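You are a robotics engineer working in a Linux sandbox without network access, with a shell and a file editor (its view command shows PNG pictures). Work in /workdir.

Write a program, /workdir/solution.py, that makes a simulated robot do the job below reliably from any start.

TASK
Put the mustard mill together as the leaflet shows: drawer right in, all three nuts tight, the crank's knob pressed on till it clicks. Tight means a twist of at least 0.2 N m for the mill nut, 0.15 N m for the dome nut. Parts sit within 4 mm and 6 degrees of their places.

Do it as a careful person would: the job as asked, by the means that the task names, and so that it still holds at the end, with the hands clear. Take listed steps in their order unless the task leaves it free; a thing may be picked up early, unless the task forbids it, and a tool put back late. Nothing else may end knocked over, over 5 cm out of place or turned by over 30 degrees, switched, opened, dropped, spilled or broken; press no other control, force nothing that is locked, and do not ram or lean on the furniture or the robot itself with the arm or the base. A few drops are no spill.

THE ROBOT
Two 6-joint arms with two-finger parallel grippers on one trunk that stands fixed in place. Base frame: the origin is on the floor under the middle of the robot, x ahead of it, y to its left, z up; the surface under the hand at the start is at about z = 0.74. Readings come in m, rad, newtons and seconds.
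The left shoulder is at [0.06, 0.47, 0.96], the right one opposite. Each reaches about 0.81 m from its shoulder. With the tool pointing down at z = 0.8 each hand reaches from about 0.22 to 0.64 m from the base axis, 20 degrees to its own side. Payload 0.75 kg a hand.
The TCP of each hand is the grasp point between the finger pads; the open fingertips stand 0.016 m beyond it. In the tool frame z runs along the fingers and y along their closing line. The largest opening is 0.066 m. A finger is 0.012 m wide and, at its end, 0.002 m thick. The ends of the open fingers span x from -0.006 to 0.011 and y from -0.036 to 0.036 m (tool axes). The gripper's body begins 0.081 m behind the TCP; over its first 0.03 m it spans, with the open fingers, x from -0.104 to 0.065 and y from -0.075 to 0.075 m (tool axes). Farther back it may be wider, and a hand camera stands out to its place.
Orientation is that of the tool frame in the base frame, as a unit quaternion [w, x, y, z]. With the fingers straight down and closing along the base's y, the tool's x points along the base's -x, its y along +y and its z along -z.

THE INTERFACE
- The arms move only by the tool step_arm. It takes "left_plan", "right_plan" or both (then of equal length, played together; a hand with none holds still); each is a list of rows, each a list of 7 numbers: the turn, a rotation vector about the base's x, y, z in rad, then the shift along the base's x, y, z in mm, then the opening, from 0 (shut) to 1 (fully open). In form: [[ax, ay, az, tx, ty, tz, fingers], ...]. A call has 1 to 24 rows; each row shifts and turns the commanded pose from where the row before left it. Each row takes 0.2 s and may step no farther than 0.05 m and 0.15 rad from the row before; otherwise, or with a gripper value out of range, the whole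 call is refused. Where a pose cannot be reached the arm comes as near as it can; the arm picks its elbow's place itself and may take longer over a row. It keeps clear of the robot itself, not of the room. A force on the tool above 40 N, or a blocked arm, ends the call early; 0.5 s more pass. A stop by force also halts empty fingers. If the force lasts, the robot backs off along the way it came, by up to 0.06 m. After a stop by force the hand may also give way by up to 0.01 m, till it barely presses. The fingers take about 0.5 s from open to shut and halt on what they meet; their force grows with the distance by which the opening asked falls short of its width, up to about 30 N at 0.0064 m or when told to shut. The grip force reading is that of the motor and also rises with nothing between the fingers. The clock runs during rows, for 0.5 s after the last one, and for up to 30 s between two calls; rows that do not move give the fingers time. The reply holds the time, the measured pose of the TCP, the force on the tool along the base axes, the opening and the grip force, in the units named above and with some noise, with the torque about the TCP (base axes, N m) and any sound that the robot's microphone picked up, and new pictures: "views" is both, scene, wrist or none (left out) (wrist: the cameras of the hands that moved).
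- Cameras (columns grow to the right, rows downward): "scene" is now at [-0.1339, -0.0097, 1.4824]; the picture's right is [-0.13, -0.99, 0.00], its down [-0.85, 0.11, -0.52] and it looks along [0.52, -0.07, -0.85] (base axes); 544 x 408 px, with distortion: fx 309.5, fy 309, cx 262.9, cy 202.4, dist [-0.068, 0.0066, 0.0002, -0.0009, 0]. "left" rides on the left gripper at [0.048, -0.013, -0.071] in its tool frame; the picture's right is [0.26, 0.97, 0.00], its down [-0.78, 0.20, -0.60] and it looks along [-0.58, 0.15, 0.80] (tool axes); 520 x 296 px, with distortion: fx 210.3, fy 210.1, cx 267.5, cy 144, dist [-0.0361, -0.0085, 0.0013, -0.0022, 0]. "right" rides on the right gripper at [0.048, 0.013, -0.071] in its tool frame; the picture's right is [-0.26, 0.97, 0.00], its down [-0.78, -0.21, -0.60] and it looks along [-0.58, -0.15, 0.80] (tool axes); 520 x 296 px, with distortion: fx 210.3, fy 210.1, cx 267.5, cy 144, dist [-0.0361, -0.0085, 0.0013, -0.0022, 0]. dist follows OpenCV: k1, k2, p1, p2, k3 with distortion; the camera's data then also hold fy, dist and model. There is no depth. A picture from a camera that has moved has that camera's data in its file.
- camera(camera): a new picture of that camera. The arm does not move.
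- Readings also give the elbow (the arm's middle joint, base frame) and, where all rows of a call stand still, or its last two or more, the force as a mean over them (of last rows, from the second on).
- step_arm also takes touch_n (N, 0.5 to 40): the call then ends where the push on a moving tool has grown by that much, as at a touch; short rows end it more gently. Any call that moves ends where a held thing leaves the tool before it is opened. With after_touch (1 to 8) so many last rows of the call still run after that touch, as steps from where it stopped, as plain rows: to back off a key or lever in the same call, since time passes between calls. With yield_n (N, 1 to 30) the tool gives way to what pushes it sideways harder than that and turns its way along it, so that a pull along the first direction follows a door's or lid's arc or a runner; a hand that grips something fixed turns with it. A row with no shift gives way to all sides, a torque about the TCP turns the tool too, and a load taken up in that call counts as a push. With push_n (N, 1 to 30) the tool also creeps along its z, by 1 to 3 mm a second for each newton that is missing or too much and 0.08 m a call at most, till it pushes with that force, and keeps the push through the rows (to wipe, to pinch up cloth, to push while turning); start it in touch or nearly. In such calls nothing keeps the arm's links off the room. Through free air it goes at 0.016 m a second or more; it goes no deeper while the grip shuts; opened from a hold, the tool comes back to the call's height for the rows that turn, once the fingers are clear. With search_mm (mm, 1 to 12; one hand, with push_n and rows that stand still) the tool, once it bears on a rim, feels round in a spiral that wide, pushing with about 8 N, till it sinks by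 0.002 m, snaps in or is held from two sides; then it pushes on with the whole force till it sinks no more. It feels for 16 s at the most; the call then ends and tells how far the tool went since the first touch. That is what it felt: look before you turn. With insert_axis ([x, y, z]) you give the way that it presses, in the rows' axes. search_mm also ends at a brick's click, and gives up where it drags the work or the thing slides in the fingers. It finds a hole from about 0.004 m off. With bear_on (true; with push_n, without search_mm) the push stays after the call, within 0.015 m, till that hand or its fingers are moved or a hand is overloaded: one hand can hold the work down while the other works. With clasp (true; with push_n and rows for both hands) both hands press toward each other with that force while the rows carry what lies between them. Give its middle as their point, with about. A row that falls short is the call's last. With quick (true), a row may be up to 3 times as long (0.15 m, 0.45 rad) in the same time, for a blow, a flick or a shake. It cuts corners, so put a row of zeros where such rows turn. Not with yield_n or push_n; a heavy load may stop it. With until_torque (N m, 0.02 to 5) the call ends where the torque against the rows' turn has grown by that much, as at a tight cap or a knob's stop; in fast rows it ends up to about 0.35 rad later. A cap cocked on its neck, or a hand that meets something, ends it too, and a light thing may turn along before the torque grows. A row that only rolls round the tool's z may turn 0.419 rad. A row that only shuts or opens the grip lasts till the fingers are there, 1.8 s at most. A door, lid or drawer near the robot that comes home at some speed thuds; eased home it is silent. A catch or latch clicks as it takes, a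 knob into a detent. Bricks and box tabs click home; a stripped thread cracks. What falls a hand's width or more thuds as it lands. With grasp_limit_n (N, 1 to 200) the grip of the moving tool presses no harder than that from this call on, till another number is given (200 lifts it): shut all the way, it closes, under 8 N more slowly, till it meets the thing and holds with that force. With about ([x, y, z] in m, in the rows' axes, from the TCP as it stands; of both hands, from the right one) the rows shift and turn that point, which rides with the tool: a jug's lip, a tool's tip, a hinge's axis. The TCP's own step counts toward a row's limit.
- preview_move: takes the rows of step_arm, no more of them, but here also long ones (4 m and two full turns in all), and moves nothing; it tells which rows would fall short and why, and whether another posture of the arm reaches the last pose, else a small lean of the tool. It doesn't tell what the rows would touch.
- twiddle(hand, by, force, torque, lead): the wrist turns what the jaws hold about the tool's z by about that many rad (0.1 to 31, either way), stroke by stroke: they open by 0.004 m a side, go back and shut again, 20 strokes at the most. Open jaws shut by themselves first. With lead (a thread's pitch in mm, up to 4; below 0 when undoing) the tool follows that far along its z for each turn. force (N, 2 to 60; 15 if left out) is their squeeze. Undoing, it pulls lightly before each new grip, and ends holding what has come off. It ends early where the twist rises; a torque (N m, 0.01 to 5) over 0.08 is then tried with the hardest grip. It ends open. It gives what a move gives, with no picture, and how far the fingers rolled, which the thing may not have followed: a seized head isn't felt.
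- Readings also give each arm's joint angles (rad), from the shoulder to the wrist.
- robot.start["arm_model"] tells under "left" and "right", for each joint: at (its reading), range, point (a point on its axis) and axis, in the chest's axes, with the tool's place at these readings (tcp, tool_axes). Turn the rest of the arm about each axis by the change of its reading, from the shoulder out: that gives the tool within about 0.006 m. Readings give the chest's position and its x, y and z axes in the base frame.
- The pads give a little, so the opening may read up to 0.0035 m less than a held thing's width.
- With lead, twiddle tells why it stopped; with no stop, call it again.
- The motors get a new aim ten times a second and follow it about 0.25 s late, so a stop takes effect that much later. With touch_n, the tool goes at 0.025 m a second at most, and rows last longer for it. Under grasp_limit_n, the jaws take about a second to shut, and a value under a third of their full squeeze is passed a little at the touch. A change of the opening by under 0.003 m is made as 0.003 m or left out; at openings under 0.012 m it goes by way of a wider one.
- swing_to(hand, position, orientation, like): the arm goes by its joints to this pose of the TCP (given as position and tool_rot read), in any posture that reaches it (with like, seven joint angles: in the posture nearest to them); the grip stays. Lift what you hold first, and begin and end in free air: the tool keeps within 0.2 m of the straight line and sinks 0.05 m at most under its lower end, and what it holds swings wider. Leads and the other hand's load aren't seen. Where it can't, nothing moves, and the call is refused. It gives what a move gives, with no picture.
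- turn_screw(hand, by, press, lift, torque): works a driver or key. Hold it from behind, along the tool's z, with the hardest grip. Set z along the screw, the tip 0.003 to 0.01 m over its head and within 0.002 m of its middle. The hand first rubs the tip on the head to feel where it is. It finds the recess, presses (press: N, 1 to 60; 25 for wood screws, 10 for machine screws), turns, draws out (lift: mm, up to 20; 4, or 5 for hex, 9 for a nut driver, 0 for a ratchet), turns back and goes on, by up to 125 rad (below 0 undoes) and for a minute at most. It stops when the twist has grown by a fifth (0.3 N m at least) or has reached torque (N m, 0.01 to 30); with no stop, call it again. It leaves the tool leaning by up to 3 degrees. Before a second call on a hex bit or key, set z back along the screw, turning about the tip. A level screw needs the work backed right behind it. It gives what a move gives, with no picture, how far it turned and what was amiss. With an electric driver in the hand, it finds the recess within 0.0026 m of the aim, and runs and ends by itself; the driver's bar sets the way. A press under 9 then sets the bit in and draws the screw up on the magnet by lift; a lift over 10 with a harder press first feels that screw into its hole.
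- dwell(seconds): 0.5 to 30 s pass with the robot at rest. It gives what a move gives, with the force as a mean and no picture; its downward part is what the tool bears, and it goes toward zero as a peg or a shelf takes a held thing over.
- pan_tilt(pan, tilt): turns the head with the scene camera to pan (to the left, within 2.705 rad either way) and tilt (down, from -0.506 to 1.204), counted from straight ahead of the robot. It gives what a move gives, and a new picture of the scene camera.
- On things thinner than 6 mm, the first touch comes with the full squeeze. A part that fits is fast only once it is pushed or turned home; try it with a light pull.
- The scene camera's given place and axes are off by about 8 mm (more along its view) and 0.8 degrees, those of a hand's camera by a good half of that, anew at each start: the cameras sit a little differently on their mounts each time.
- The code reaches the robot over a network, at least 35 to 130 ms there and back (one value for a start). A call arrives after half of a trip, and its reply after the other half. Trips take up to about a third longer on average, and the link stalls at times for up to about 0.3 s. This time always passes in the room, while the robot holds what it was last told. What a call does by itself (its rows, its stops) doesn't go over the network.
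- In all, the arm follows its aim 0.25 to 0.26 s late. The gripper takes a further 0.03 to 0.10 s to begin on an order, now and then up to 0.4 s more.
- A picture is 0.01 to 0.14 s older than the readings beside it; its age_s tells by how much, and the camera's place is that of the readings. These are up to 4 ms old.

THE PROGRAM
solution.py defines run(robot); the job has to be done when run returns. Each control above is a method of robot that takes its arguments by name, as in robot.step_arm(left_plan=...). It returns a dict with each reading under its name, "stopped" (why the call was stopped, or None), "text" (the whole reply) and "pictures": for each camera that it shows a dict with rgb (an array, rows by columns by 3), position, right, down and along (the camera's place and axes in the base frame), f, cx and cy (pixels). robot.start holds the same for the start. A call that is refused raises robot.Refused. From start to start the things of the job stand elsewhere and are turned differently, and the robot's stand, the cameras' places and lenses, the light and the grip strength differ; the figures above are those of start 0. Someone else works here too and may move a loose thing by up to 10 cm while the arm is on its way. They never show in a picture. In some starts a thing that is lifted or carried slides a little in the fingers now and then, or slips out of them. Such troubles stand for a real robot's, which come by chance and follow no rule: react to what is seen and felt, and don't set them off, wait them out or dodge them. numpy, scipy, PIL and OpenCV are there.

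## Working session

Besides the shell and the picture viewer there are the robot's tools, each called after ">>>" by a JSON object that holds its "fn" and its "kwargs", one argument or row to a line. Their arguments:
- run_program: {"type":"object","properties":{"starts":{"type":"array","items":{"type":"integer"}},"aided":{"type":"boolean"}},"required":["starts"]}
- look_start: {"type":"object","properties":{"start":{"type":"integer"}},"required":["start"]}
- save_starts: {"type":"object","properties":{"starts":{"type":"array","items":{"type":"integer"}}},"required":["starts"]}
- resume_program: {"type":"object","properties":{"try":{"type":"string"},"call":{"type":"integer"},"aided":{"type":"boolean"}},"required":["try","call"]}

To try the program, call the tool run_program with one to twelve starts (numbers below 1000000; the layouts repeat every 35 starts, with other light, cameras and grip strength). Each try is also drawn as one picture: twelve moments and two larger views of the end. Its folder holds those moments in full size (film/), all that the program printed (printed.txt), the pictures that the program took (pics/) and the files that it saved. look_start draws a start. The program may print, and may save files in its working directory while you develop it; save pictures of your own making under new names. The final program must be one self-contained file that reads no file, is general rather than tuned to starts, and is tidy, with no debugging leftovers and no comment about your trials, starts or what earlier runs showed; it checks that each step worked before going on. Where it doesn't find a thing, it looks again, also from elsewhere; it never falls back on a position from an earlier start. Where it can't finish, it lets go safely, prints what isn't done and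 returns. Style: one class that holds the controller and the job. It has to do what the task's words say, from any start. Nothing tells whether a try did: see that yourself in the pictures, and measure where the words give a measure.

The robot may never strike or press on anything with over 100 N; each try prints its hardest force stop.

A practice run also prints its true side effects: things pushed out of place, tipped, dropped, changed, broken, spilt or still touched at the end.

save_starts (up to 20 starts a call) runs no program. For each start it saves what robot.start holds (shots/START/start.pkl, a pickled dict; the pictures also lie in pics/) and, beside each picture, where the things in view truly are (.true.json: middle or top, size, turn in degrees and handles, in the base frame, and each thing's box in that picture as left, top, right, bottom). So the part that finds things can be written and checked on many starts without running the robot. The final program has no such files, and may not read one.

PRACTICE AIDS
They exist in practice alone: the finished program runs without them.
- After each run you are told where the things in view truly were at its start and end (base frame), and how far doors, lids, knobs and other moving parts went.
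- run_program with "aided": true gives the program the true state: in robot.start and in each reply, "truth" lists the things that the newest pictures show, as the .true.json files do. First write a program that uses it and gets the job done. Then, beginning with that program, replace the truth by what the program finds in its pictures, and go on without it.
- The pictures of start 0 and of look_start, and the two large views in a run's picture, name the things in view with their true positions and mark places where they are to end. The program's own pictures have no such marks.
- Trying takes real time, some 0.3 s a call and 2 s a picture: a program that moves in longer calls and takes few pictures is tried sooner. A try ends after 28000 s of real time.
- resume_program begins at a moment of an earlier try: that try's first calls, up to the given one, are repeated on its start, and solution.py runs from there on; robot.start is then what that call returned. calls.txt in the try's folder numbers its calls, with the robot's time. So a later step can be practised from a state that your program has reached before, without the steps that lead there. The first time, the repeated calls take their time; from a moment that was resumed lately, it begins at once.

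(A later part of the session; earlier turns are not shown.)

View /workdir/runs/004_start0/film.png

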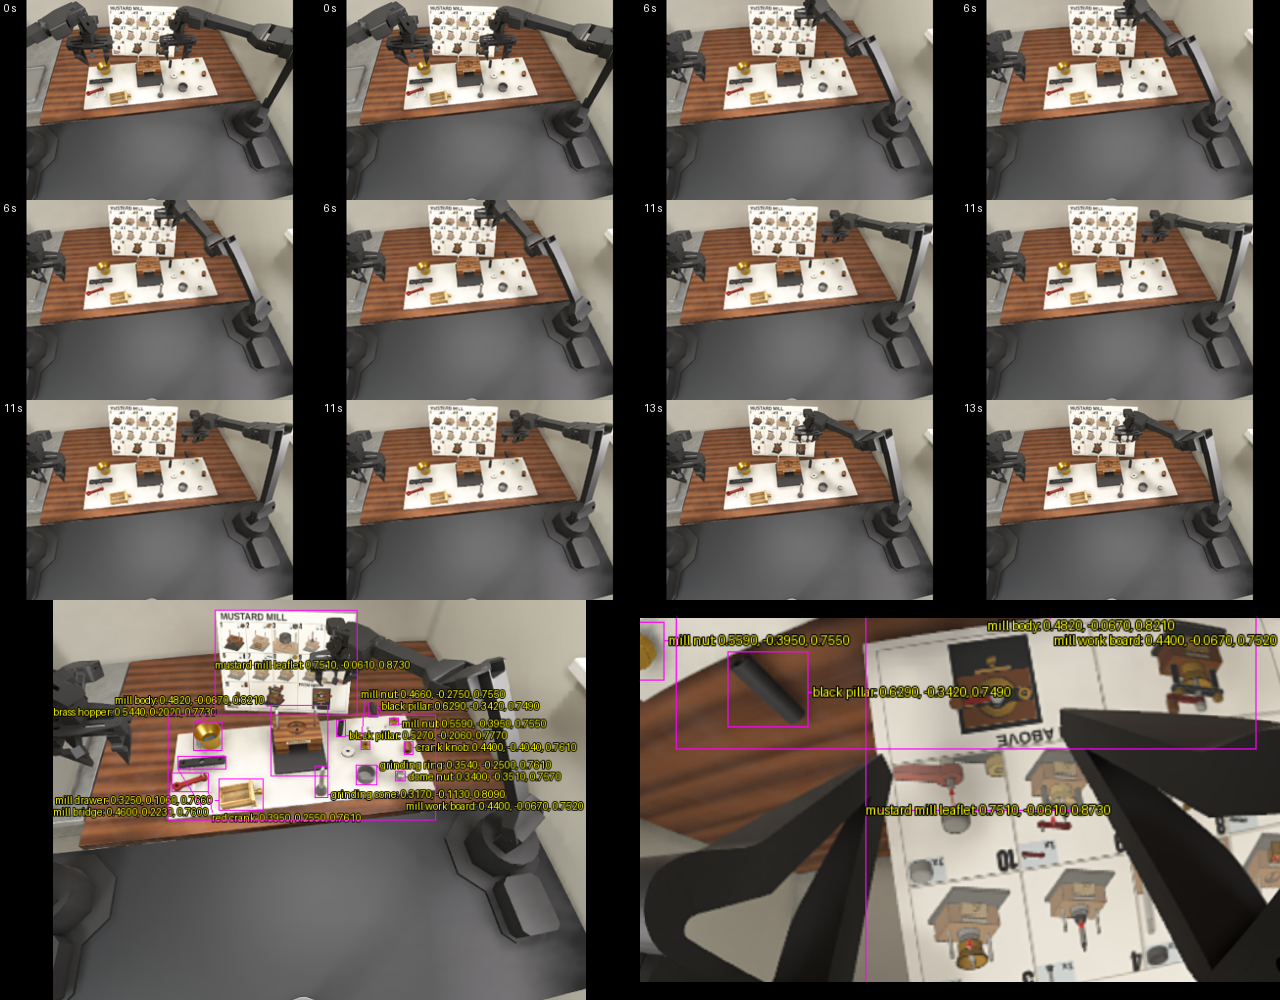

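```bash
cd /workdir; cat > kin.py <<'E'
import numpy as np, pickle
from scipy.spatial.transform import Rotation as Rot
np.set_printoptions(precision=4, suppress=True, linewidth=200)
for st in (0,1,5,20):
  s=pickle.load(open(f'shots/{st}/start.pkl','rb'))
  for h in ('left','right'):
    m=s['arm_model'][h]
    P=np.array(m['point']);A=np.array(m['axis']);at=np.array(m['at'])
    tcp=np.array(m['tcp']);T=np.array(m['tool_axes']).T
    P=P.copy();A=A.copy()
    for i in range(7):
        if i==2: continue
        R=Rot.from_rotvec(A[i]/np.linalg.norm(A[i])*-at[i]).as_matrix()
        for j in range(i+1,7):
            P[j]=P[i]+R@(P[j]-P[i]);A[j]=R@A[j]
        tcp=P[i]+R@(tcp-P[i]);T=R@T
    if st==0: print(h,'\n',np.hstack([P,A]),tcp,'\n',T, m['range'])
    else: print(st,h,P[3],P[5],tcp, s['chest position'])
E
python3 kin.py
```

```text
left 
 [[ 0.06    0.47   -0.048   0.      0.     -1.    ]
 [ 0.06    0.47   -0.      0.      1.      0.    ]
 [ 0.06    0.47   -0.      0.      0.      0.    ]
 [ 0.1196  0.47    0.3     0.      1.      0.    ]
 [ 0.1195  0.47    0.5    -0.     -0.     -1.    ]
 [ 0.1195  0.4701  0.6     0.0001  1.     -0.    ]
 [ 0.1196  0.47    0.7047 -0.     -0.     -1.    ]] [0.1195 0.47   0.7997] 
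 [[ 1.      0.001  -0.0008]
 [-0.001   1.      0.    ]
 [ 0.0008 -0.      1.    ]] [[-3.05433, 3.05433], [-1.81514, 1.22173], [0.0, 0.0], [0.03491, 3.10669], [-3.05433, 3.05433], [-1.8326, 2.19911], [-3.05433, 3.05433]]
right 
 [[ 0.06   -0.47   -0.0481  0.      0.      1.    ]
 [ 0.06   -0.47    0.     -0.      0.9999  0.    ]
 [ 0.06   -0.47    0.      0.      0.      0.    ]
 [ 0.1196 -0.47    0.3    -0.      0.9999 -0.    ]
 [ 0.1195 -0.47    0.4999 -0.0001 -0.0001  1.    ]
 [ 0.1195 -0.47    0.5999  0.      1.     -0.    ]
 [ 0.1195 -0.47    0.7047 -0.0002  0.      1.    ]] [ 0.1193 -0.47    0.7996] 
 [[ 1.     -0.0007 -0.001 ]
 [ 0.0007  1.      0.    ]
 [ 0.0009  0.      1.    ]] [[-3.05433, 3.05433], [-1.81514, 1.22173], [0.0, 0.0], [0.03491, 3.10669], [-3.05433, 3.05433], [-1.8326, 2.19911], [-3.05433, 3.05433]]
1 left [0.1195 0.47   0.3   ] [0.1195 0.47   0.6   ] [0.1195 0.47   0.7997] [-0.0, -0.0002, 0.96]
1 right [ 0.1195 -0.47    0.3   ] [ 0.1195 -0.47    0.6001] [ 0.1194 -0.47    0.7998] [-0.0, -0.0002, 0.96]
5 left [0.1195 0.47   0.3   ] [0.1195 0.47   0.6   ] [0.1194 0.47   0.7998] [0.0001, 0.0, 0.9599]
5 right [ 0.1195 -0.47    0.3   ] [ 0.1194 -0.47    0.6001] [ 0.1195 -0.47    0.7998] [0.0001, 0.0, 0.9599]
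20 left [0.1195 0.47   0.3   ] [0.1195 0.47   0.6   ] [0.1194 0.47   0.7996] [0.0001, -0.0003, 0.9602]
20 right [ 0.1196 -0.47    0.3   ] [ 0.1196 -0.47    0.5999] [ 0.1195 -0.47    0.7997] [0.0001, -0.0003, 0.9602]
```

```bash
cd /workdir; cat > lib0.py <<'E'
import numpy as np, time, pickle
from scipy.spatial.transform import Rotation as Rot
np.set_printoptions(precision=4, suppress=True, linewidth=200)
DOWN = np.diag([-1.0, 1.0, -1.0])
def quat_R(q): return Rot.from_quat([q[1], q[2], q[3], q[0]]).as_matrix()
def rot(axis, deg): return Rot.from_rotvec(np.radians(deg) * np.array(axis, float) / np.linalg.norm(axis)).as_matrix()
def rz(d): return rot([0,0,1], d)
def ry(d): return rot([0,1,0], d)
def rx(d): return rot([1,0,0], d)
def rvec(R): return Rot.from_matrix(R).as_rotvec()
SH = {'left': np.array([0.06, 0.47, 0.96]), 'right': np.array([0.06, -0.47, 0.96])}
def azim(h, p): return np.degrees(np.arctan2(p[1] - SH[h][1], p[0] - SH[h][0]))
def ori(az, tilt, roll=0):
    return rz(az) @ ry(-tilt) @ DOWN @ rz(roll)
def ik(h, p, R):
    w = np.array(p) - 0.1997 * R[:, 2] - SH[h]
    q1 = np.arctan2(w[1], w[0]); r = np.hypot(w[0], w[1]); d = np.linalg.norm(w)
    a, b = np.hypot(0.0596, 0.3), 0.3; off = np.arctan2(0.0596, 0.3)
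    if d > a + b - 0.002: return None
    e = np.arccos((d*d - a*a - b*b) / (2*a*b))
    q2 = np.arctan2(r, w[2]) - np.arctan2(b*np.sin(e), a + b*np.cos(e)) - off
    q4 = e + off
    W = (rz(np.degrees(q1)) @ ry(np.degrees(q2 + q4))).T @ R
    q5, q6, q7 = Rot.from_matrix(W).as_euler('ZYZ')
    s = -1 if h == 'left' else 1
    return np.array([s*q1, q2, 0, q4, s*q5, q6, s*q7])
class X:
    def __init__(s, robot):
        s.r = robot; s.last = robot.start; s.log = [('start', {}, robot.start)]
        s.grip = {'left': 1.0, 'right': 1.0}
    def pose(s, h): return np.array(s.last[h + '_position']), quat_R(s.last[h + '_tool_rot'])
    def call(s, name, **k):
        r = getattr(s.r, name)(**k)
        s.last = {**s.last, **r}
        s.log.append((name, k, r))
        return r
    def rows(s, h, rows, **k):
        rows = [list(map(float, r)) for r in rows]
        while rows:
            r = s.call('step_arm', **{h + '_plan': rows[:24]}, **k); rows = rows[24:]
            if r['stopped']: print('STOP', r['stopped']); break
        return r
    def go(s, h, p, R, step=0.03, astep=0.12, settle=2, tag='', **k):
        p0, R0 = s.pose(h); p = np.array(p, float)
        q = ik(h, p, R)
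        if q is None: print('UNREACHABLE', tag, p); return None
        rv = rvec(R @ R0.T)
        n = int(max(1, np.ceil(np.linalg.norm(p - p0) / step), np.ceil(np.linalg.norm(rv) / astep)))
        r = s.rows(h, [list(rv / n) + list((p - p0) / n * 1000) + [s.grip[h]]] * n + [[0]*6 + [s.grip[h]]] * settle, **k)
        pp, RR = s.pose(h)
        print(len(s.log) - 1, tag, h, 'cmd', p, 'err mm', np.round((pp - p) * 1000, 1), 'deg', np.round(np.degrees(rvec(RR @ R.T)), 1), 'F', s.last[h + '_force'], 'q', s.last[h+'_joint angles'], 'ik', np.round(q, 2), 't', s.last['clock'])
        for key in r:
            if 'reach' in key: print('   ', key, r[key])
        return r
    def roll(s, h, deg):
        z = s.pose(h)[1][:, 2]; n = int(np.ceil(abs(deg) / 8))
        return s.rows(h, [list(z * np.radians(deg) / n) + [0, 0, 0, s.grip[h]]] * n)
    def cam_go(s, h, target, dist, R, **k):
        sg = 1 if h == 'right' else -1
        c = np.array([0.048, 0.013 * sg, -0.071]); a = np.array([-0.58, -0.15 * sg, 0.80])
        return s.go(h, np.array(target) - R @ (c + a * dist), R, **k)
    def snap(s, h):
        return s.call('camera', camera=h)
    def fingers(s, h, g, n=4, **k):
        s.grip[h] = g
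        return s.rows(h, [[0]*6 + [g]] * n, **k)
    def save(s): pickle.dump(s.log, open('log.pkl', 'wb'))
E
cat > e1.py <<'E'
def run(robot):
    x = X(robot)
    T = {}
    for o in robot.start['truth']: T.setdefault(o['name'], []).append(o)
    x.go('right', [0.3, -0.35, 1.05], DOWN)
    c = np.array([0.751, -0.061, 0.873])
    u = rz(-10) @ np.array([0, 1, 0.])
    for v, k in ((0.07, 0.16), (0.07, 0.08), (0.0, 0.08), (0.0, 0.16), (-0.06, 0.16), (-0.06, 0.06)):
        t = c + u * k + np.array([0.35, 0, 1]) * v
        x.cam_go('left', t, 0.17, ori(-25, 45), tag='leaflet', views='wrist')
    x.go('left', [0.45, 0.2, 0.95], DOWN)
    def visit(h, name, i=0, views=((0, 0, 0), (0, 0, 70), (0, 0, -70), (0, 30, 0))):
        o = T[name][i]; top = o['foot_top_z'][1]
        p = np.array([o['centre'][0], o['centre'][1], top + 0.03])
        for da, tilt, roll in views:
            R = ori(azim(h, p) + da, tilt, roll)
            if ik(h, p, R) is None: continue
            p0, R0 = x.pose(h)
            if np.linalg.norm(p0[:2] - p[:2]) > 0.03:
                x.go(h, [p0[0], p0[1], max(p0[2], 0.93)], R0, settle=0)
                x.go(h, [p[0], p[1], max(p[2], 0.93)], R, settle=0)
            x.go(h, p + [0, 0, 0.01 if tilt else 0], R, tag=name, views='wrist')
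    for n in ('brass hopper', 'mill bridge', 'red crank', 'mill drawer'): visit('left', n)
    x.go('left', [0.3, 0.15, 1.0], DOWN)
    x.go('left', [0.25, 0.35, 1.0], DOWN)
    for n in ('dome nut', 'crank knob', 'mill nut', 'black pillar', 'grinding ring', 'grinding cone'): visit('right', n)
    x.go('right', [0.33, -0.15, 0.96], DOWN)
    for p, R in (([0.43, -0.09, 0.93], ori(30, 10)), ([0.47, -0.08, 0.93], ori(30, 10)), ([0.47, -0.08, 0.87], ori(30, 20)), ([0.42, -0.07, 0.82], ori(0, 20)), ([0.45, -0.1, 0.96], ori(30, 10))):
        x.go('right', p, R, tag='body', views='both')
    x.save()
E
cat lib0.py e1.py > solution.py
```

```text
(no output)
```

>>> {"fn": "run_program", "kwargs": {
  "starts": [0],
  "aided": true
}}

```text
start 0: the program ran to its end; ended at 190 s after 74 calls; force stops 0; side effects: none; picture: runs/005_start0/film.png
truly, at the start (base frame, m): mill drawer middle [0.325, 0.106, 0.766], turned 4.0 degrees; grinding ring middle [0.354, -0.25, 0.761], turned 8.0 degrees; grinding cone middle [0.317, -0.113, 0.809], turned -1.0 degrees; brass hopper middle [0.544, 0.202, 0.773], turned 117.0 degrees; black pillar middle [0.527, -0.206, 0.777], turned -92.0 degrees; black pillar middle [0.629, -0.342, 0.749], turned -90.0 degrees; mill bridge middle [0.46, 0.223, 0.76], turned -90.0 degrees; red crank middle [0.395, 0.255, 0.761], turned -73.0 degrees; mill nut middle [0.466, -0.275, 0.755], turned -166.0 degrees; mill nut middle [0.559, -0.395, 0.755], turned -13.0 degrees; dome nut middle [0.34, -0.351, 0.757], turned -31.0 degrees; crank knob middle [0.44, -0.404, 0.761], turned 72.0 degrees; mill body middle [0.482, -0.067, 0.821], turned -90.0 degrees; mill work board middle [0.44, -0.067, 0.752], turned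 -90.0 degrees; mustard mill leaflet middle [0.751, -0.061, 0.873], turned -100.0 degrees
truly, at the end (base frame, m): mill drawer middle [0.325, 0.106, 0.766], turned 4.0 degrees; grinding ring middle [0.354, -0.25, 0.761], turned 8.0 degrees; grinding cone middle [0.317, -0.113, 0.809], turned -1.0 degrees; brass hopper middle [0.544, 0.202, 0.773], turned 117.0 degrees; black pillar middle [0.527, -0.206, 0.777], turned -92.0 degrees; black pillar middle [0.629, -0.342, 0.749], turned -90.0 degrees; mill bridge middle [0.46, 0.223, 0.76], turned -90.0 degrees; red crank middle [0.395, 0.255, 0.761], turned -73.0 degrees; mill nut middle [0.466, -0.275, 0.755], turned -166.0 degrees; mill nut middle [0.559, -0.395, 0.755], turned -13.0 degrees; dome nut middle [0.34, -0.351, 0.757], turned -31.0 degrees; crank knob middle [0.516, -0.351, 0.761], turned 14.0 degrees; mill body middle [0.482, -0.067, 0.821], turned -90.0 degrees; mill work board middle [0.44, -0.067, 0.752], turned -90.0 degrees; mustard mill leaflet middle [0.751, -0.061, 0.873], turned -100.0 degrees
 [-4.7 -0.7 -5.6] deg [-0.3  0.5 -0.3] F [0.3, 0.2, -5.3] q [0.646, -0.133, 0.0, 2.286, -0.038, 0.492, 0.044] ik [ 0.64 -0.13  0.    2.27 -0.02  0.5   0.02] t 164.7
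64  right cmd [ 0.317 -0.113  0.93 ] err mm [ 2.7 -0.1  4.5] deg [ 0.8 -0.6  0. ] F [-7.1, -7.7, -0.8] q [0.942, 0.325, 0.0, 1.555, 0.0, 1.246, -0.007] ik [ 0.95  0.34  0.    1.55 -0.    1.25  0.  ] t 166.2
65 grinding cone right cmd [ 0.317 -0.113  0.901] err mm [4.1 3.8 6.6] deg [ 0.5 -0.5  0.3] F [1.3, 1.1, 4.6] q [0.944, 0.37, 0.0, 1.578, -0.002, 1.182, -0.007] ik [ 0.95  0.37  0.    1.6  -0.    1.17  0.  ] t 167.5
66 grinding cone right cmd [ 0.317 -0.113  0.901] err mm [-0.9 -0.9 -2.1] deg [-0.5 -0.1  0.5] F [1.7, 0.6, 3.2] q [0.949, 0.374, 0.0, 1.606, -0.005, 1.169, 1.218] ik [0.95 0.37 0.   1.6  0.   1.17 1.22] t 170.7
67 grinding cone right cmd [ 0.317 -0.113  0.901] err mm [-4.8 -2.9 -3. ] deg [-1.6  1.4 -0.9] F [-7.0, -9.3, -0.2] q [0.949, 0.38, 0.0, 1.599, 0.005, 1.199, -1.206] ik [ 0.95  0.37  0.    1.6   0.    1.17 -1.22] t 175.8
68 grinding cone right cmd [ 0.317 -0.113  0.911] err mm [ 3.1  1.4 -4.8] deg [-2.  -0.4 -0.3] F [8.0, 7.3, -2.2] q [0.956, 0.133, 0.0, 2.033, -0.065, 0.478, 0.058] ik [ 0.95  0.11  0.    2.06 -0.    0.45  0.  ] t 179.0
69  right cmd [ 0.33 -0.15  0.96] err mm [-4.9  0.6  4.4] deg [-1.  -1.4  0.5] F [-6.7, -8.7, -2.9] q [0.894, 0.225, 0.0, 1.597, -0.03, 1.316, 0.894] ik [ 0.87  0.24  0.    1.59 -0.    1.31  0.87] t 181.7
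70 body right cmd [ 0.43 -0.09  0.93] err mm [ 0.5  0.3 -1.8] deg [ 0.3  1.2 -0.7] F [-10.3, -10.3, -1.5] q [0.812, 0.543, 0.0, 1.23, -0.035, 1.213, 0.309] ik [ 0.82  0.53  0.    1.25 -0.05  1.2   0.31] t 183.7
71 body right cmd [ 0.47 -0.08  0.93] err mm [ 1.5  1.5 -1.6] deg [-0.1 -0.   0.1] F [-13.4, -12.3, -2.7] q [0.777, 0.688, 0.0, 0.981, -0.045, 1.307, 0.257] ik [ 0.78  0.67  0.    1.   -0.04  1.3   0.26] t 185.0
72 body right cmd [ 0.47 -0.08  0.87] err mm [  0.7  -4.6 -10.5] deg [-0.4  0.4  0.3] F [11.9, 10.2, -3.4] q [0.785, 0.627, 0.0, 1.356, -0.119, 0.834, 0.319] ik [ 0.79  0.62  0.    1.34 -0.12  0.85  0.33] t 186.4
73 body right cmd [ 0.42 -0.07  0.82] err mm [ 1.1  0.6 12.7] deg [-0.7 -1.6 -0. ] F [-5.1, -8.3, 2.2] q [0.951, 0.66, 0.0, 1.403, -0.4, 0.904, 1.171] ik [ 0.94  0.68  0.    1.41 -0.37  0.88  1.15] t 188.3
74 body right cmd [ 0.45 -0.1   0.96] err mm [ -2.6   4.7 -12.4] deg [-0.6  1.9 -0.5] F [-2.9, -2.4, -4.9] q [0.78, 0.578, 0.0, 1.105, -0.031, 1.323, 0.269] ik [ 0.78  0.54  0.    1.13 -0.04  1.3   0.26] t 190.3
```

```bash
cd /workdir; cat > mont.py <<'E'
import cv2,glob,sys,os,numpy as np
def mont(fs,out,cols=3,scale=1.0,crop=None,flip=True):
    ims=[]
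    for f in fs:
        im=cv2.imread(f) if isinstance(f,str) else f
        if crop: im=im[crop[1]:crop[3],crop[0]:crop[2]]
        if flip and isinstance(f,str) and 'scene' not in f: im=cv2.rotate(im,cv2.ROTATE_180)
        im=cv2.resize(im,None,fx=scale,fy=scale,interpolation=cv2.INTER_CUBIC)
        if isinstance(f,str): cv2.putText(im,os.path.basename(f)[:-4],(4,16),0,0.55,(0,255,255),2)
        ims.append(im)
    H=max(i.shape[0] for i in ims);W=max(i.shape[1] for i in ims)
    ims=[cv2.copyMakeBorder(i,0,H-i.shape[0],0,W-i.shape[1],0) for i in ims]
    while len(ims)%cols: ims.append(np.zeros_like(ims[0]))
    cv2.imwrite(out,np.vstack([np.hstack(ims[i:i+cols]) for i in range(0,len(ims),cols)]))
if __name__=='__main__':
    run=glob.glob(f'runs/{sys.argv[1]}*')[0]
    fs=sorted(glob.glob(run+'/pics/*.png'))
    a,b=int(sys.argv[2]),int(sys.argv[3])
    fs=[f for f in fs if a<=int(os.path.basename(f).split('_')[0])<=b]
    if len(sys.argv)>6: fs=[f for f in fs if sys.argv[6] in f]
    print(len(fs))
    mont(fs,'pics/m.png',int(sys.argv[4]) if len(sys.argv)>4 else 3,float(sys.argv[5]) if len(sys.argv)>5 else 1.0)
E
ls runs/005_start0/pics | grep png | tr '\n' ' '; grep -n "leaflet\|UNREACH" runs/005_start0/printed.txt | cut -c1-150; python3 mont.py 005 1 8 2 1.6
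```

```text
000_left.png 000_right.png 000_scene.png 002_left.png 004_left.png 009_left.png 010_left.png 012_left.png 014_left.png 018_left.png 019_left.png 021_left.png 023_left.png 027_left.png 028_left.png 030_left.png 032_left.png 036_left.png 037_left.png 039_left.png 041_left.png 047_right.png 049_right.png 050_right.png 052_right.png 055_right.png 059_right.png 061_right.png 062_right.png 066_right.png 067_right.png 069_right.png 070_right.png 074_right.png 075_right.png 077_right.png 078_right.png 082_right.png 083_right.png 085_right.png 086_right.png 090_right.png 091_right.png 092_right.png 094_right.png 096_right.png 096_scene.png 097_right.png 097_scene.png 098_right.png 098_scene.png 099_right.png 099_scene.png 100_right.png 100_scene.png 2:UNREACHABLE leaflet [0.7239 0.1198 0.9532]
3:UNREACHABLE leaflet [0.71   0.041  0.9532]
4:UNREACHABLE leaflet [0.6855 0.041  0.8832]
5:2 leaflet left cmd [0.6994 0.1198 0.8832] err mm [ -5.   -0.7 -10.1] deg [ 0.   1.4 -0.9] F [-21.6, 12.4, 0.9] q [0.515, 1.051, 0.0, 0.654, -0.059, 
6:3 leaflet left cmd [0.6784 0.1198 0.8232] err mm [  1.    7.8 -14.6] deg [0.4 0.7 0.2] F [22.0, -12.4, -6.5] q [0.524, 1.044, 0.0, 0.894, -0.15, 0.4
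7:UNREACHABLE leaflet [0.6611 0.0213 0.8232]
2
```

View /workdir/pics/m.png

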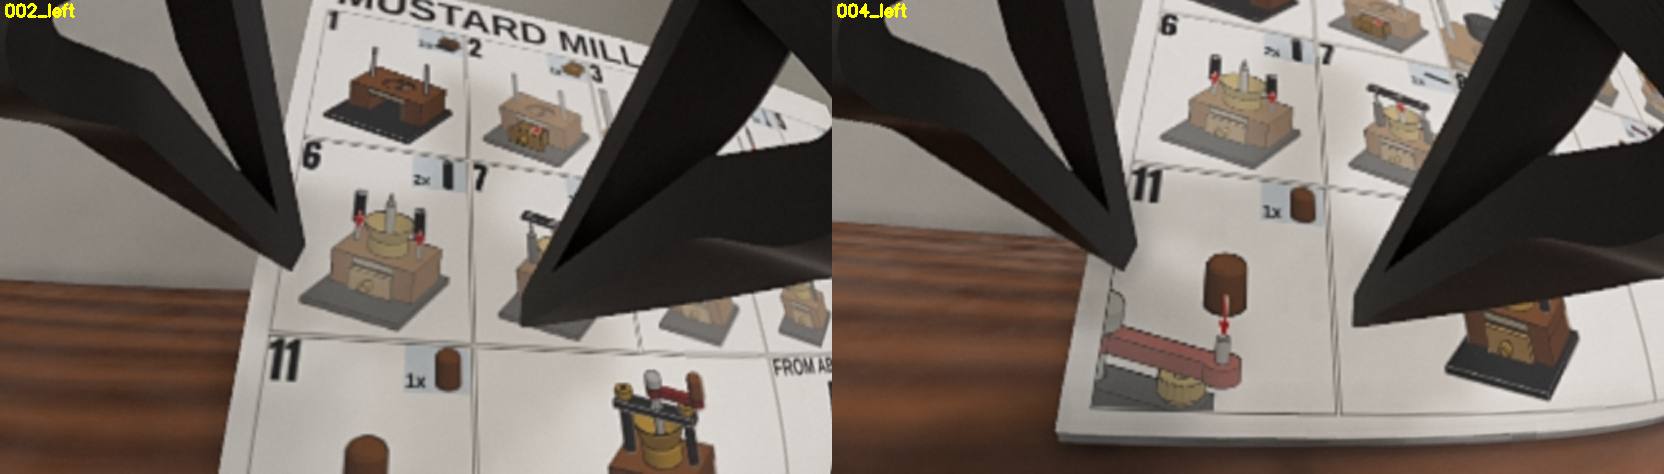

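```bash
cd /workdir; python3 mont.py 005 9 41 4 0.95
```

```text
16
```

View /workdir/pics/m.png

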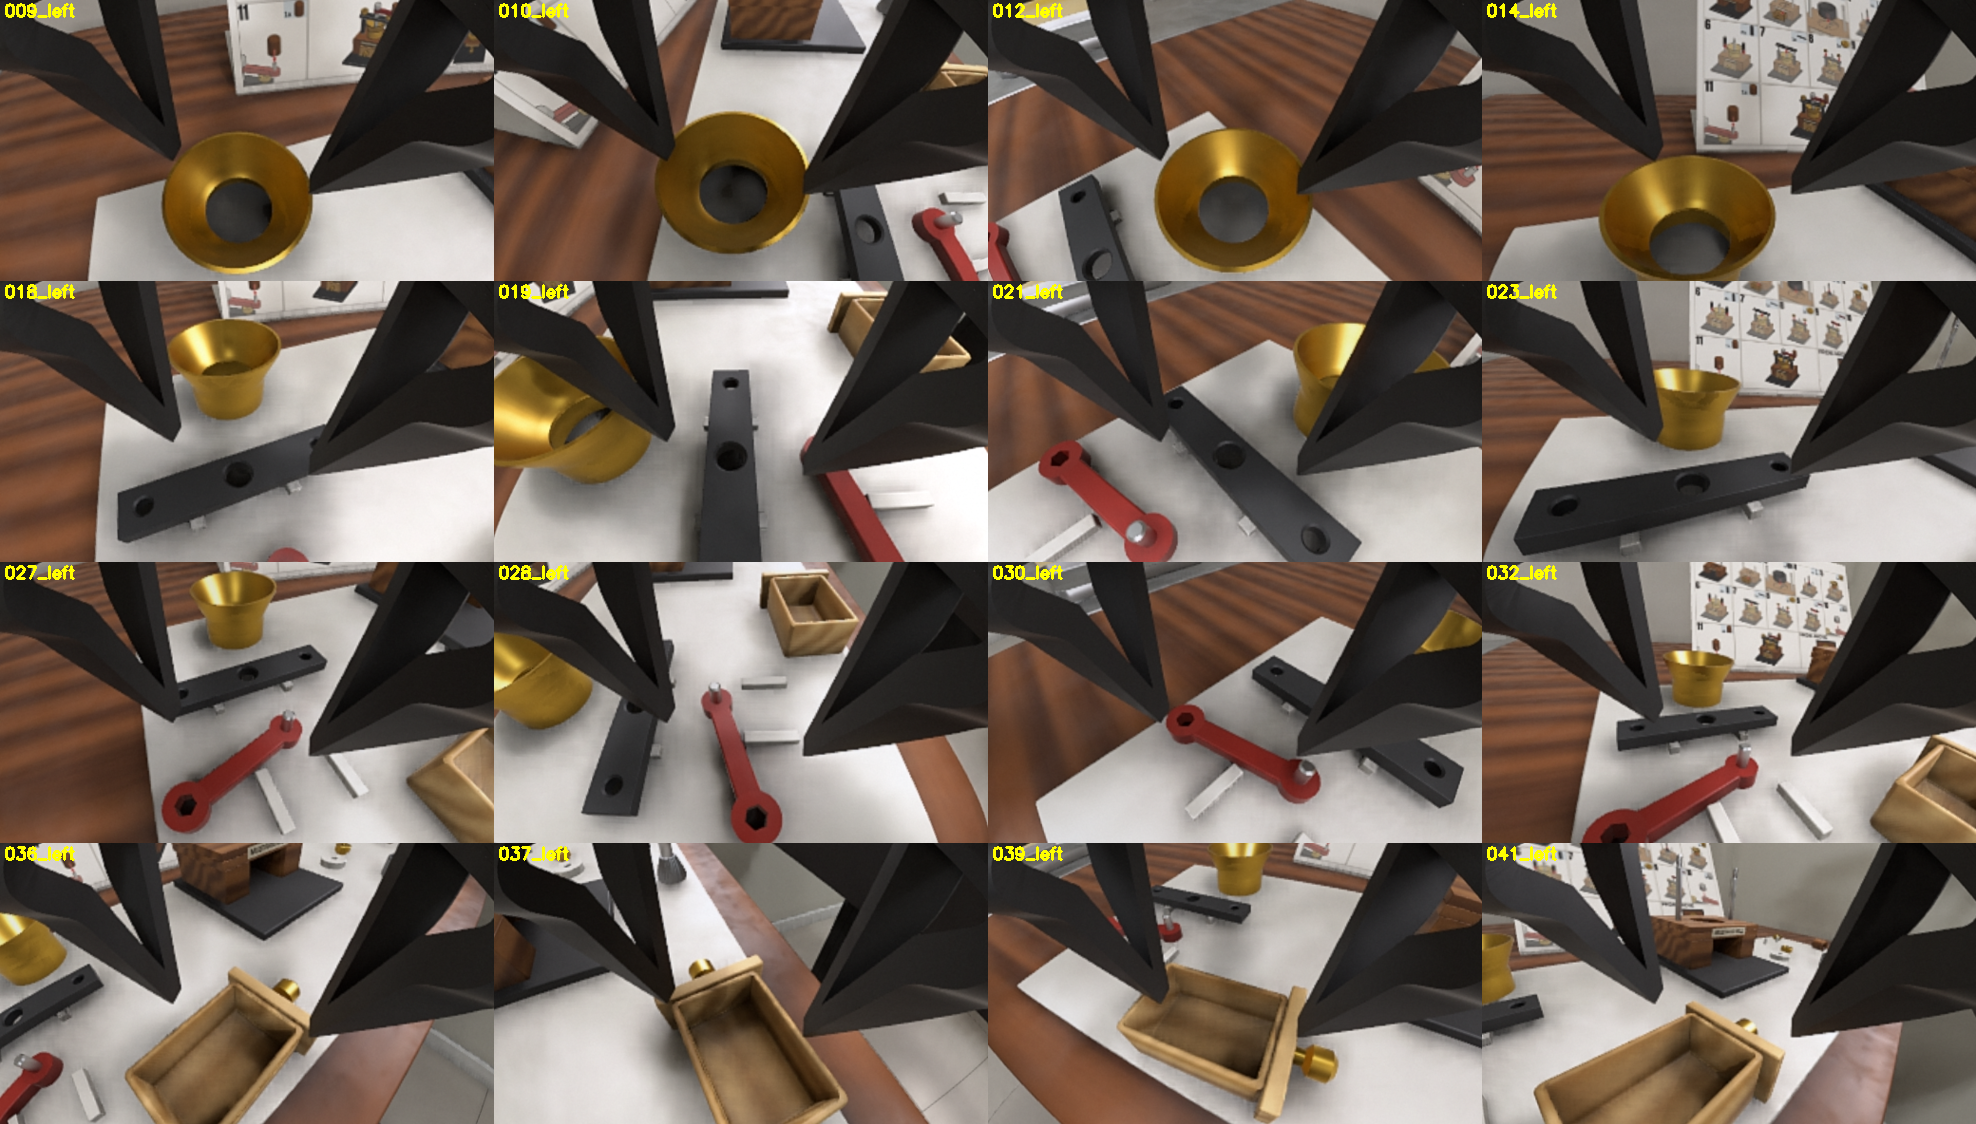

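```bash
cd /workdir; python3 mont.py 005 47 90 4 0.95; cp pics/m.png pics/m1.png; python3 mont.py 005 91 100 3 1.25 right
```

```text
21
8
```

View /workdir/pics/m1.png

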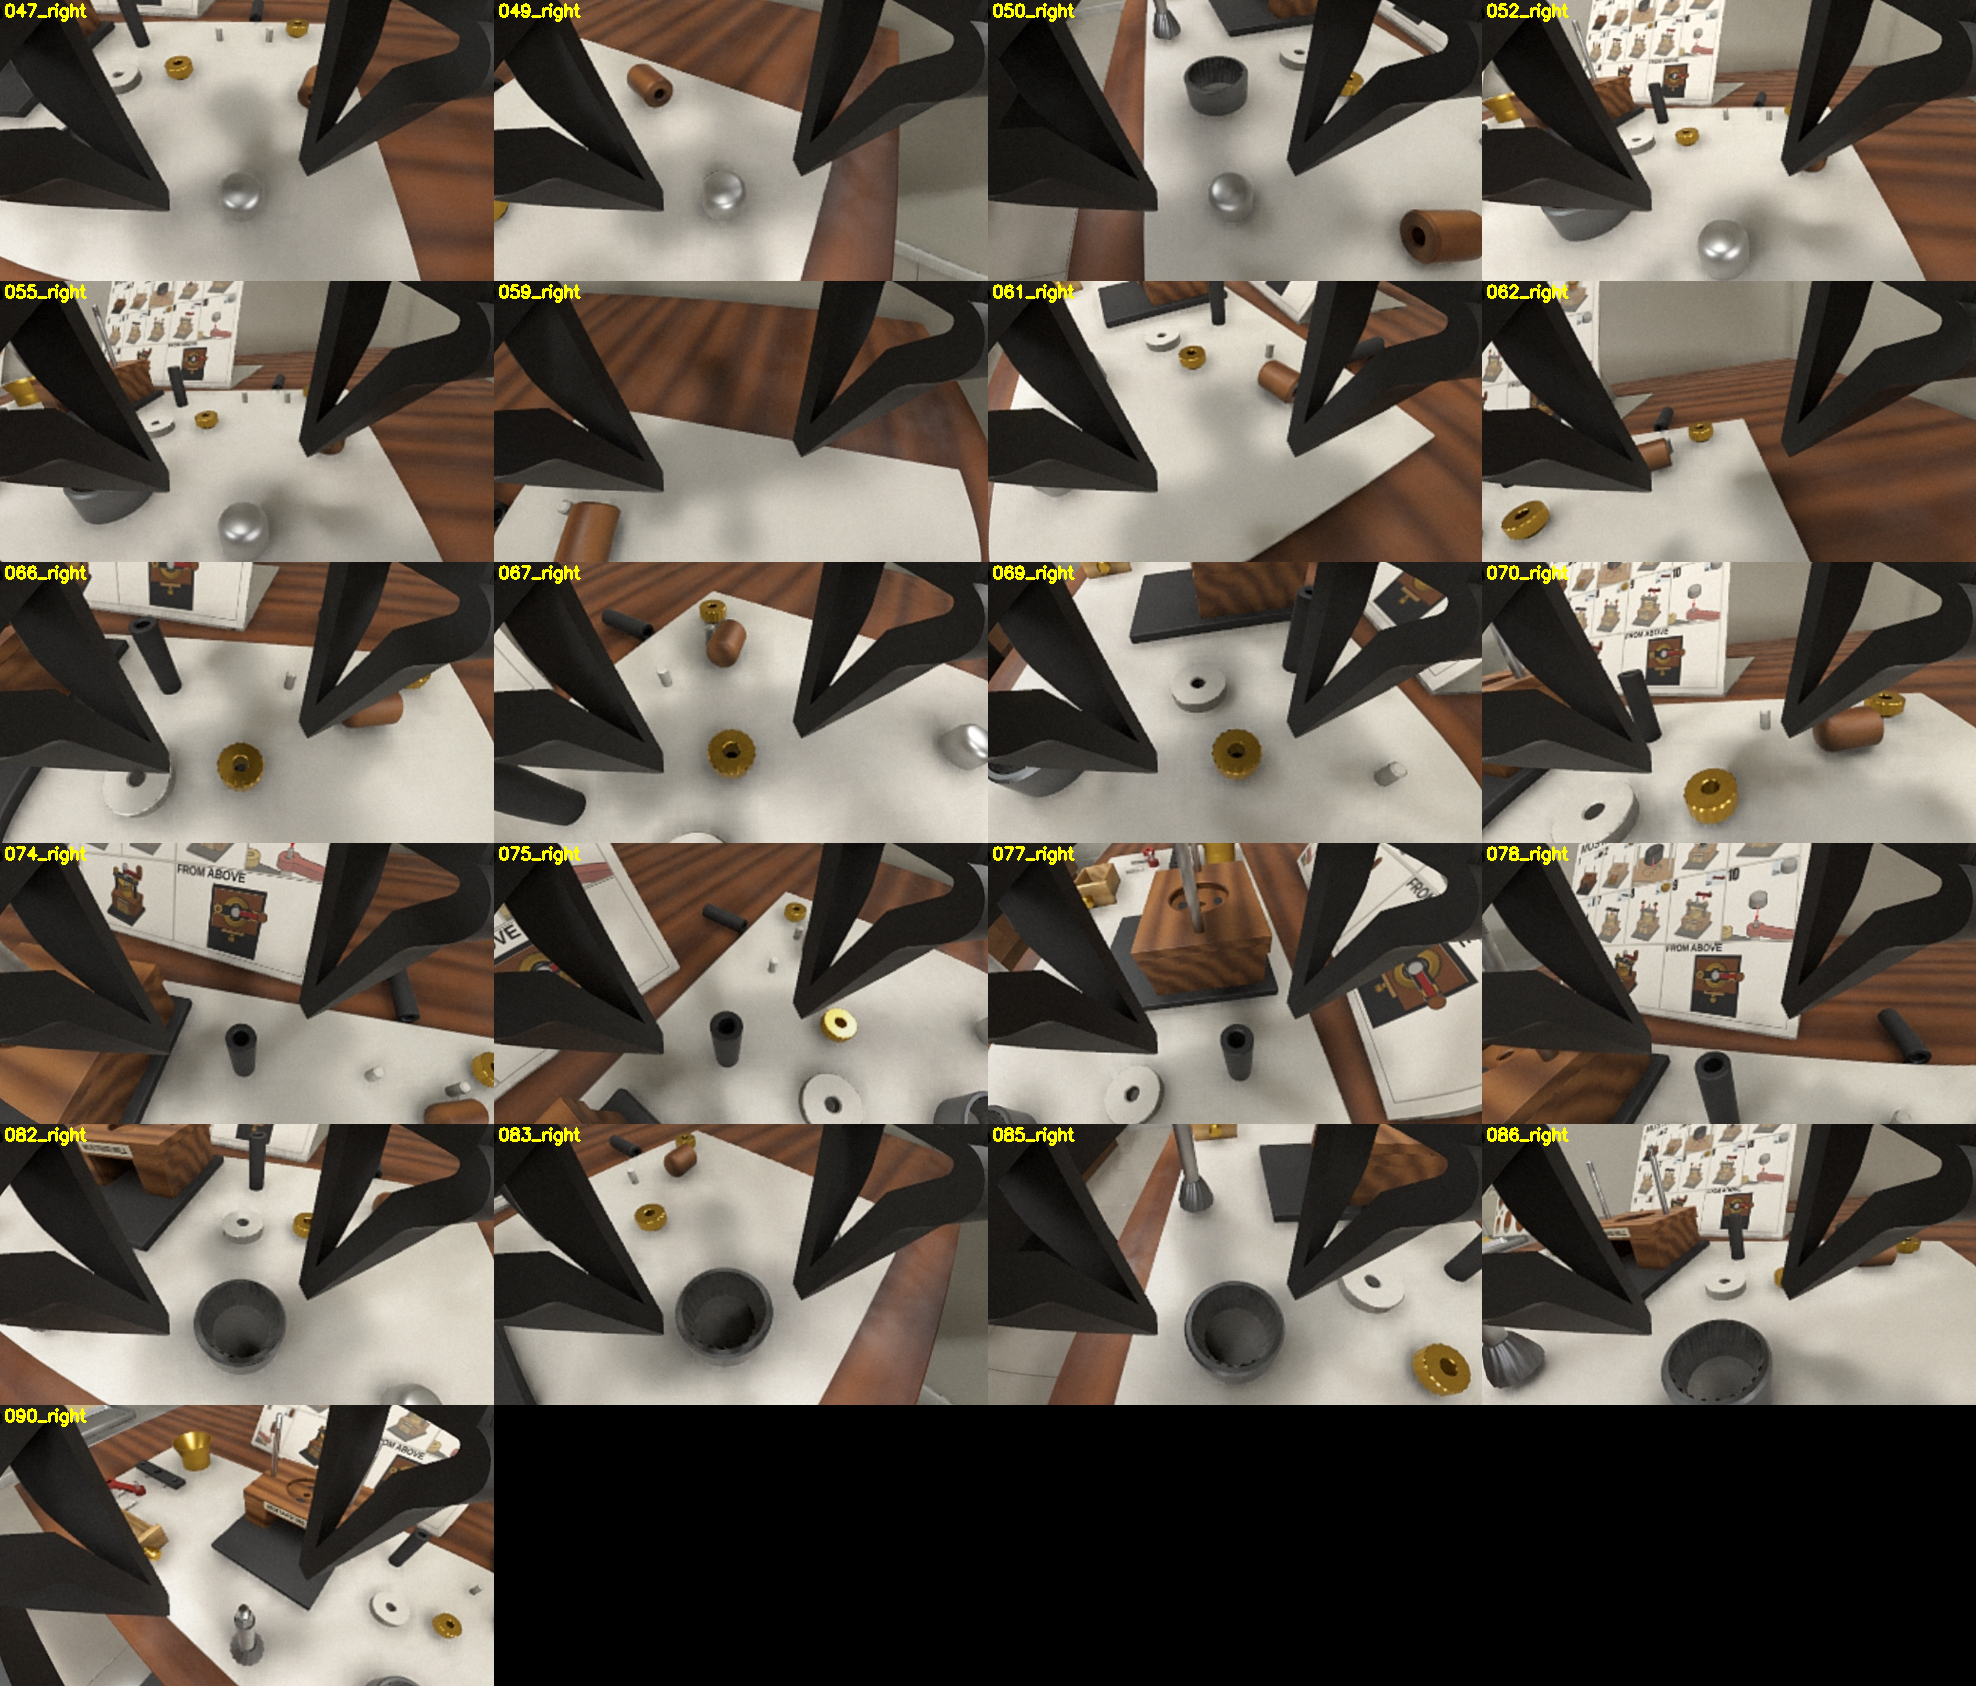

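View /workdir/pics/m.png

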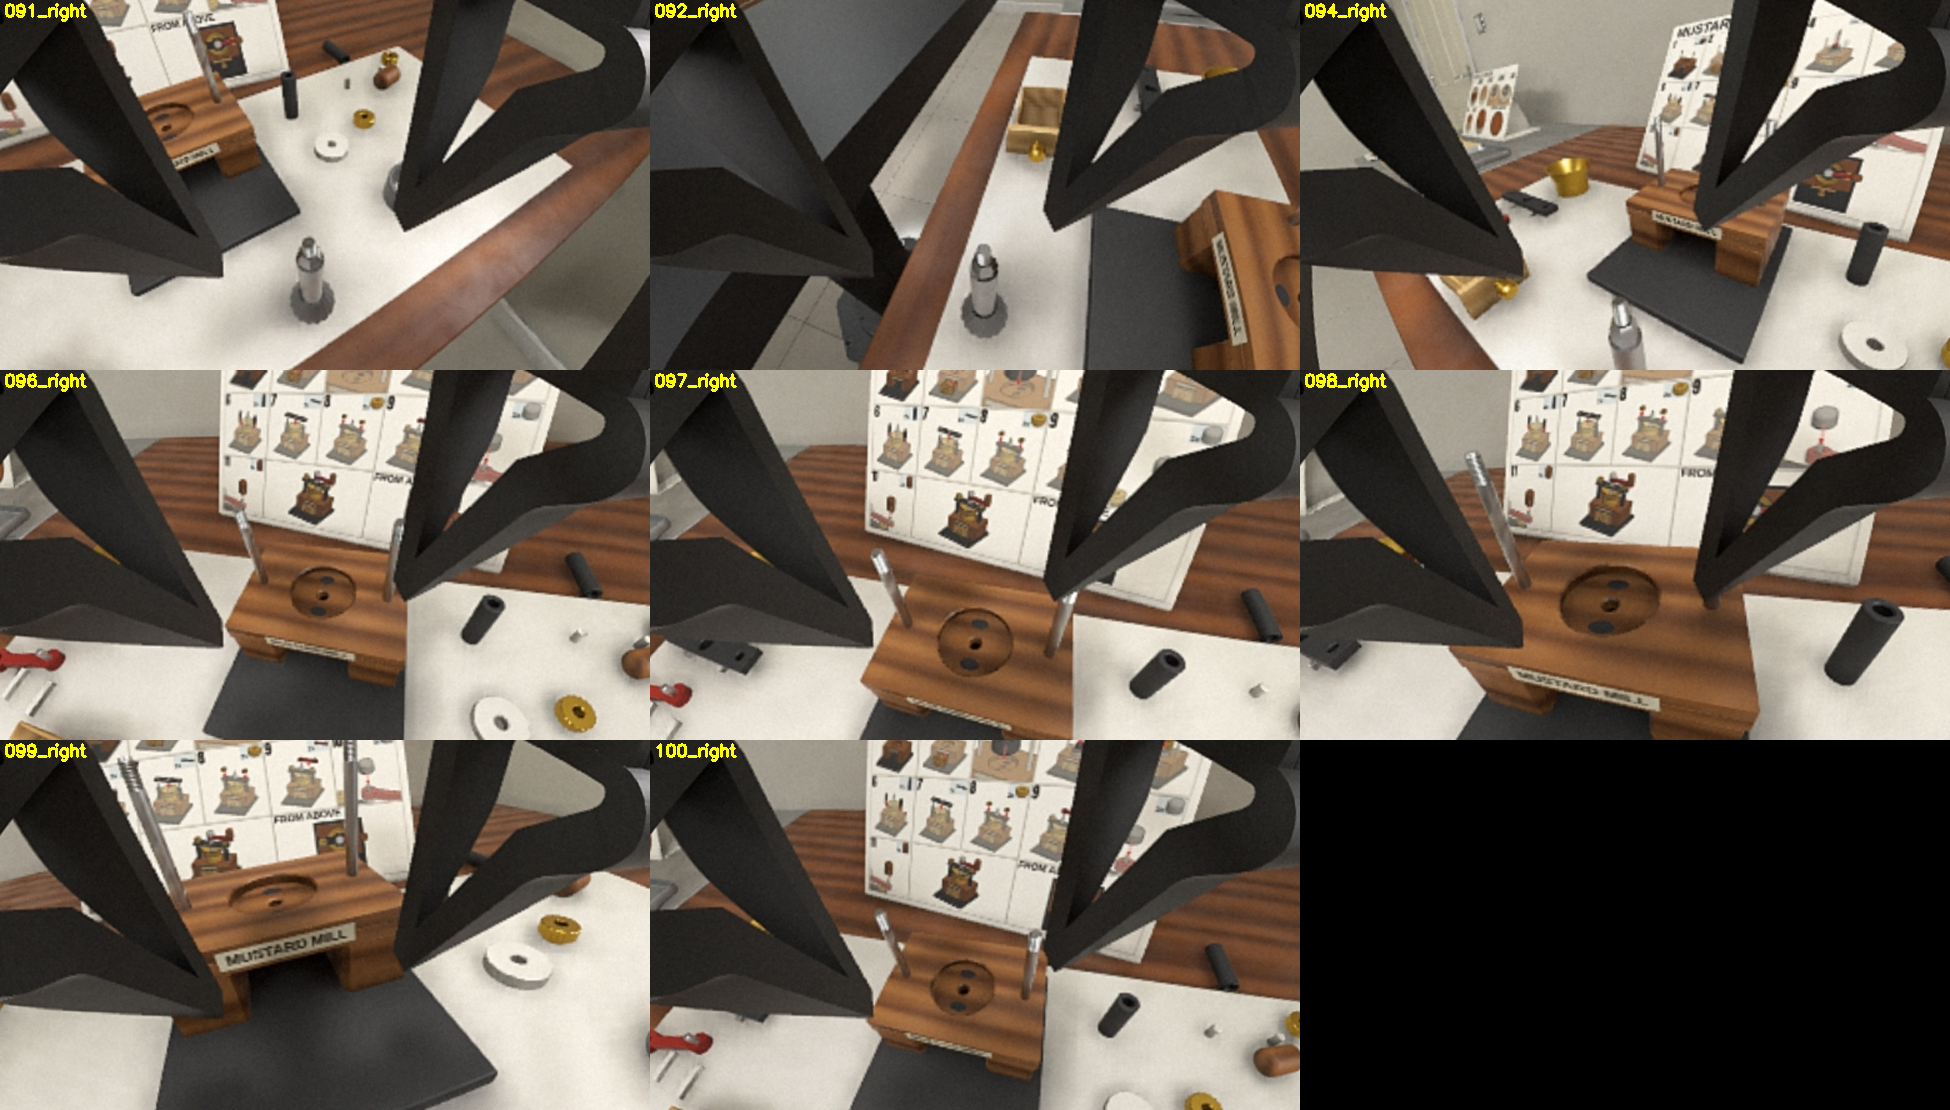

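```bash
cd /workdir; cat > e1.py <<'E'
def run(robot):
    x = X(robot)
    h = 'right'
    x.go('left', [0.25, 0.35, 1.05], DOWN)
    # side views of the cone
    c = np.array([0.317, -0.113, 0.748])
    for tz, back in ((0.115, 0.035), (0.06, 0.03), (0.045, 0.03)):
        R = ori(80, 35)
        d = rz(80) @ np.array([1., 0, 0])
        p = c + [0, 0, tz] - d * back
        if tz > 0.1: x.go(h, p + [0, -0.03, 0.1], R)
        x.go(h, p, R, tag='cone', views='both')
    x.go(h, p + [0, -0.03, 0.15], R)
    x.fingers(h, 0)
    x.go(h, [0.47, -0.18, 0.9], ori(30, 10), views='both')
    x.go(h, [0.49, -0.17, 0.80], ori(30, 10), views='both')
    for i in range(8):
        r = x.rows(h, [[0, 0, 0, 0, 5, 0, 0]] + [[0] * 7] * 2, views='wrist' if i % 4 == 3 else 'none')
        print(r['stopped'], r['right_position'], r['right_force'], r.get('right_mean force'), [o['centre'] for o in r['truth'] if o['name'] == 'mill body'])
    x.go(h, [0.49, -0.17, 0.80], ori(30, 10))
    x.go(h, [0.47, -0.18, 0.95], ori(30, 10), views='both')
    x.save()
E
cat lib0.py e1.py > solution.py
```

```text
(no output)
```

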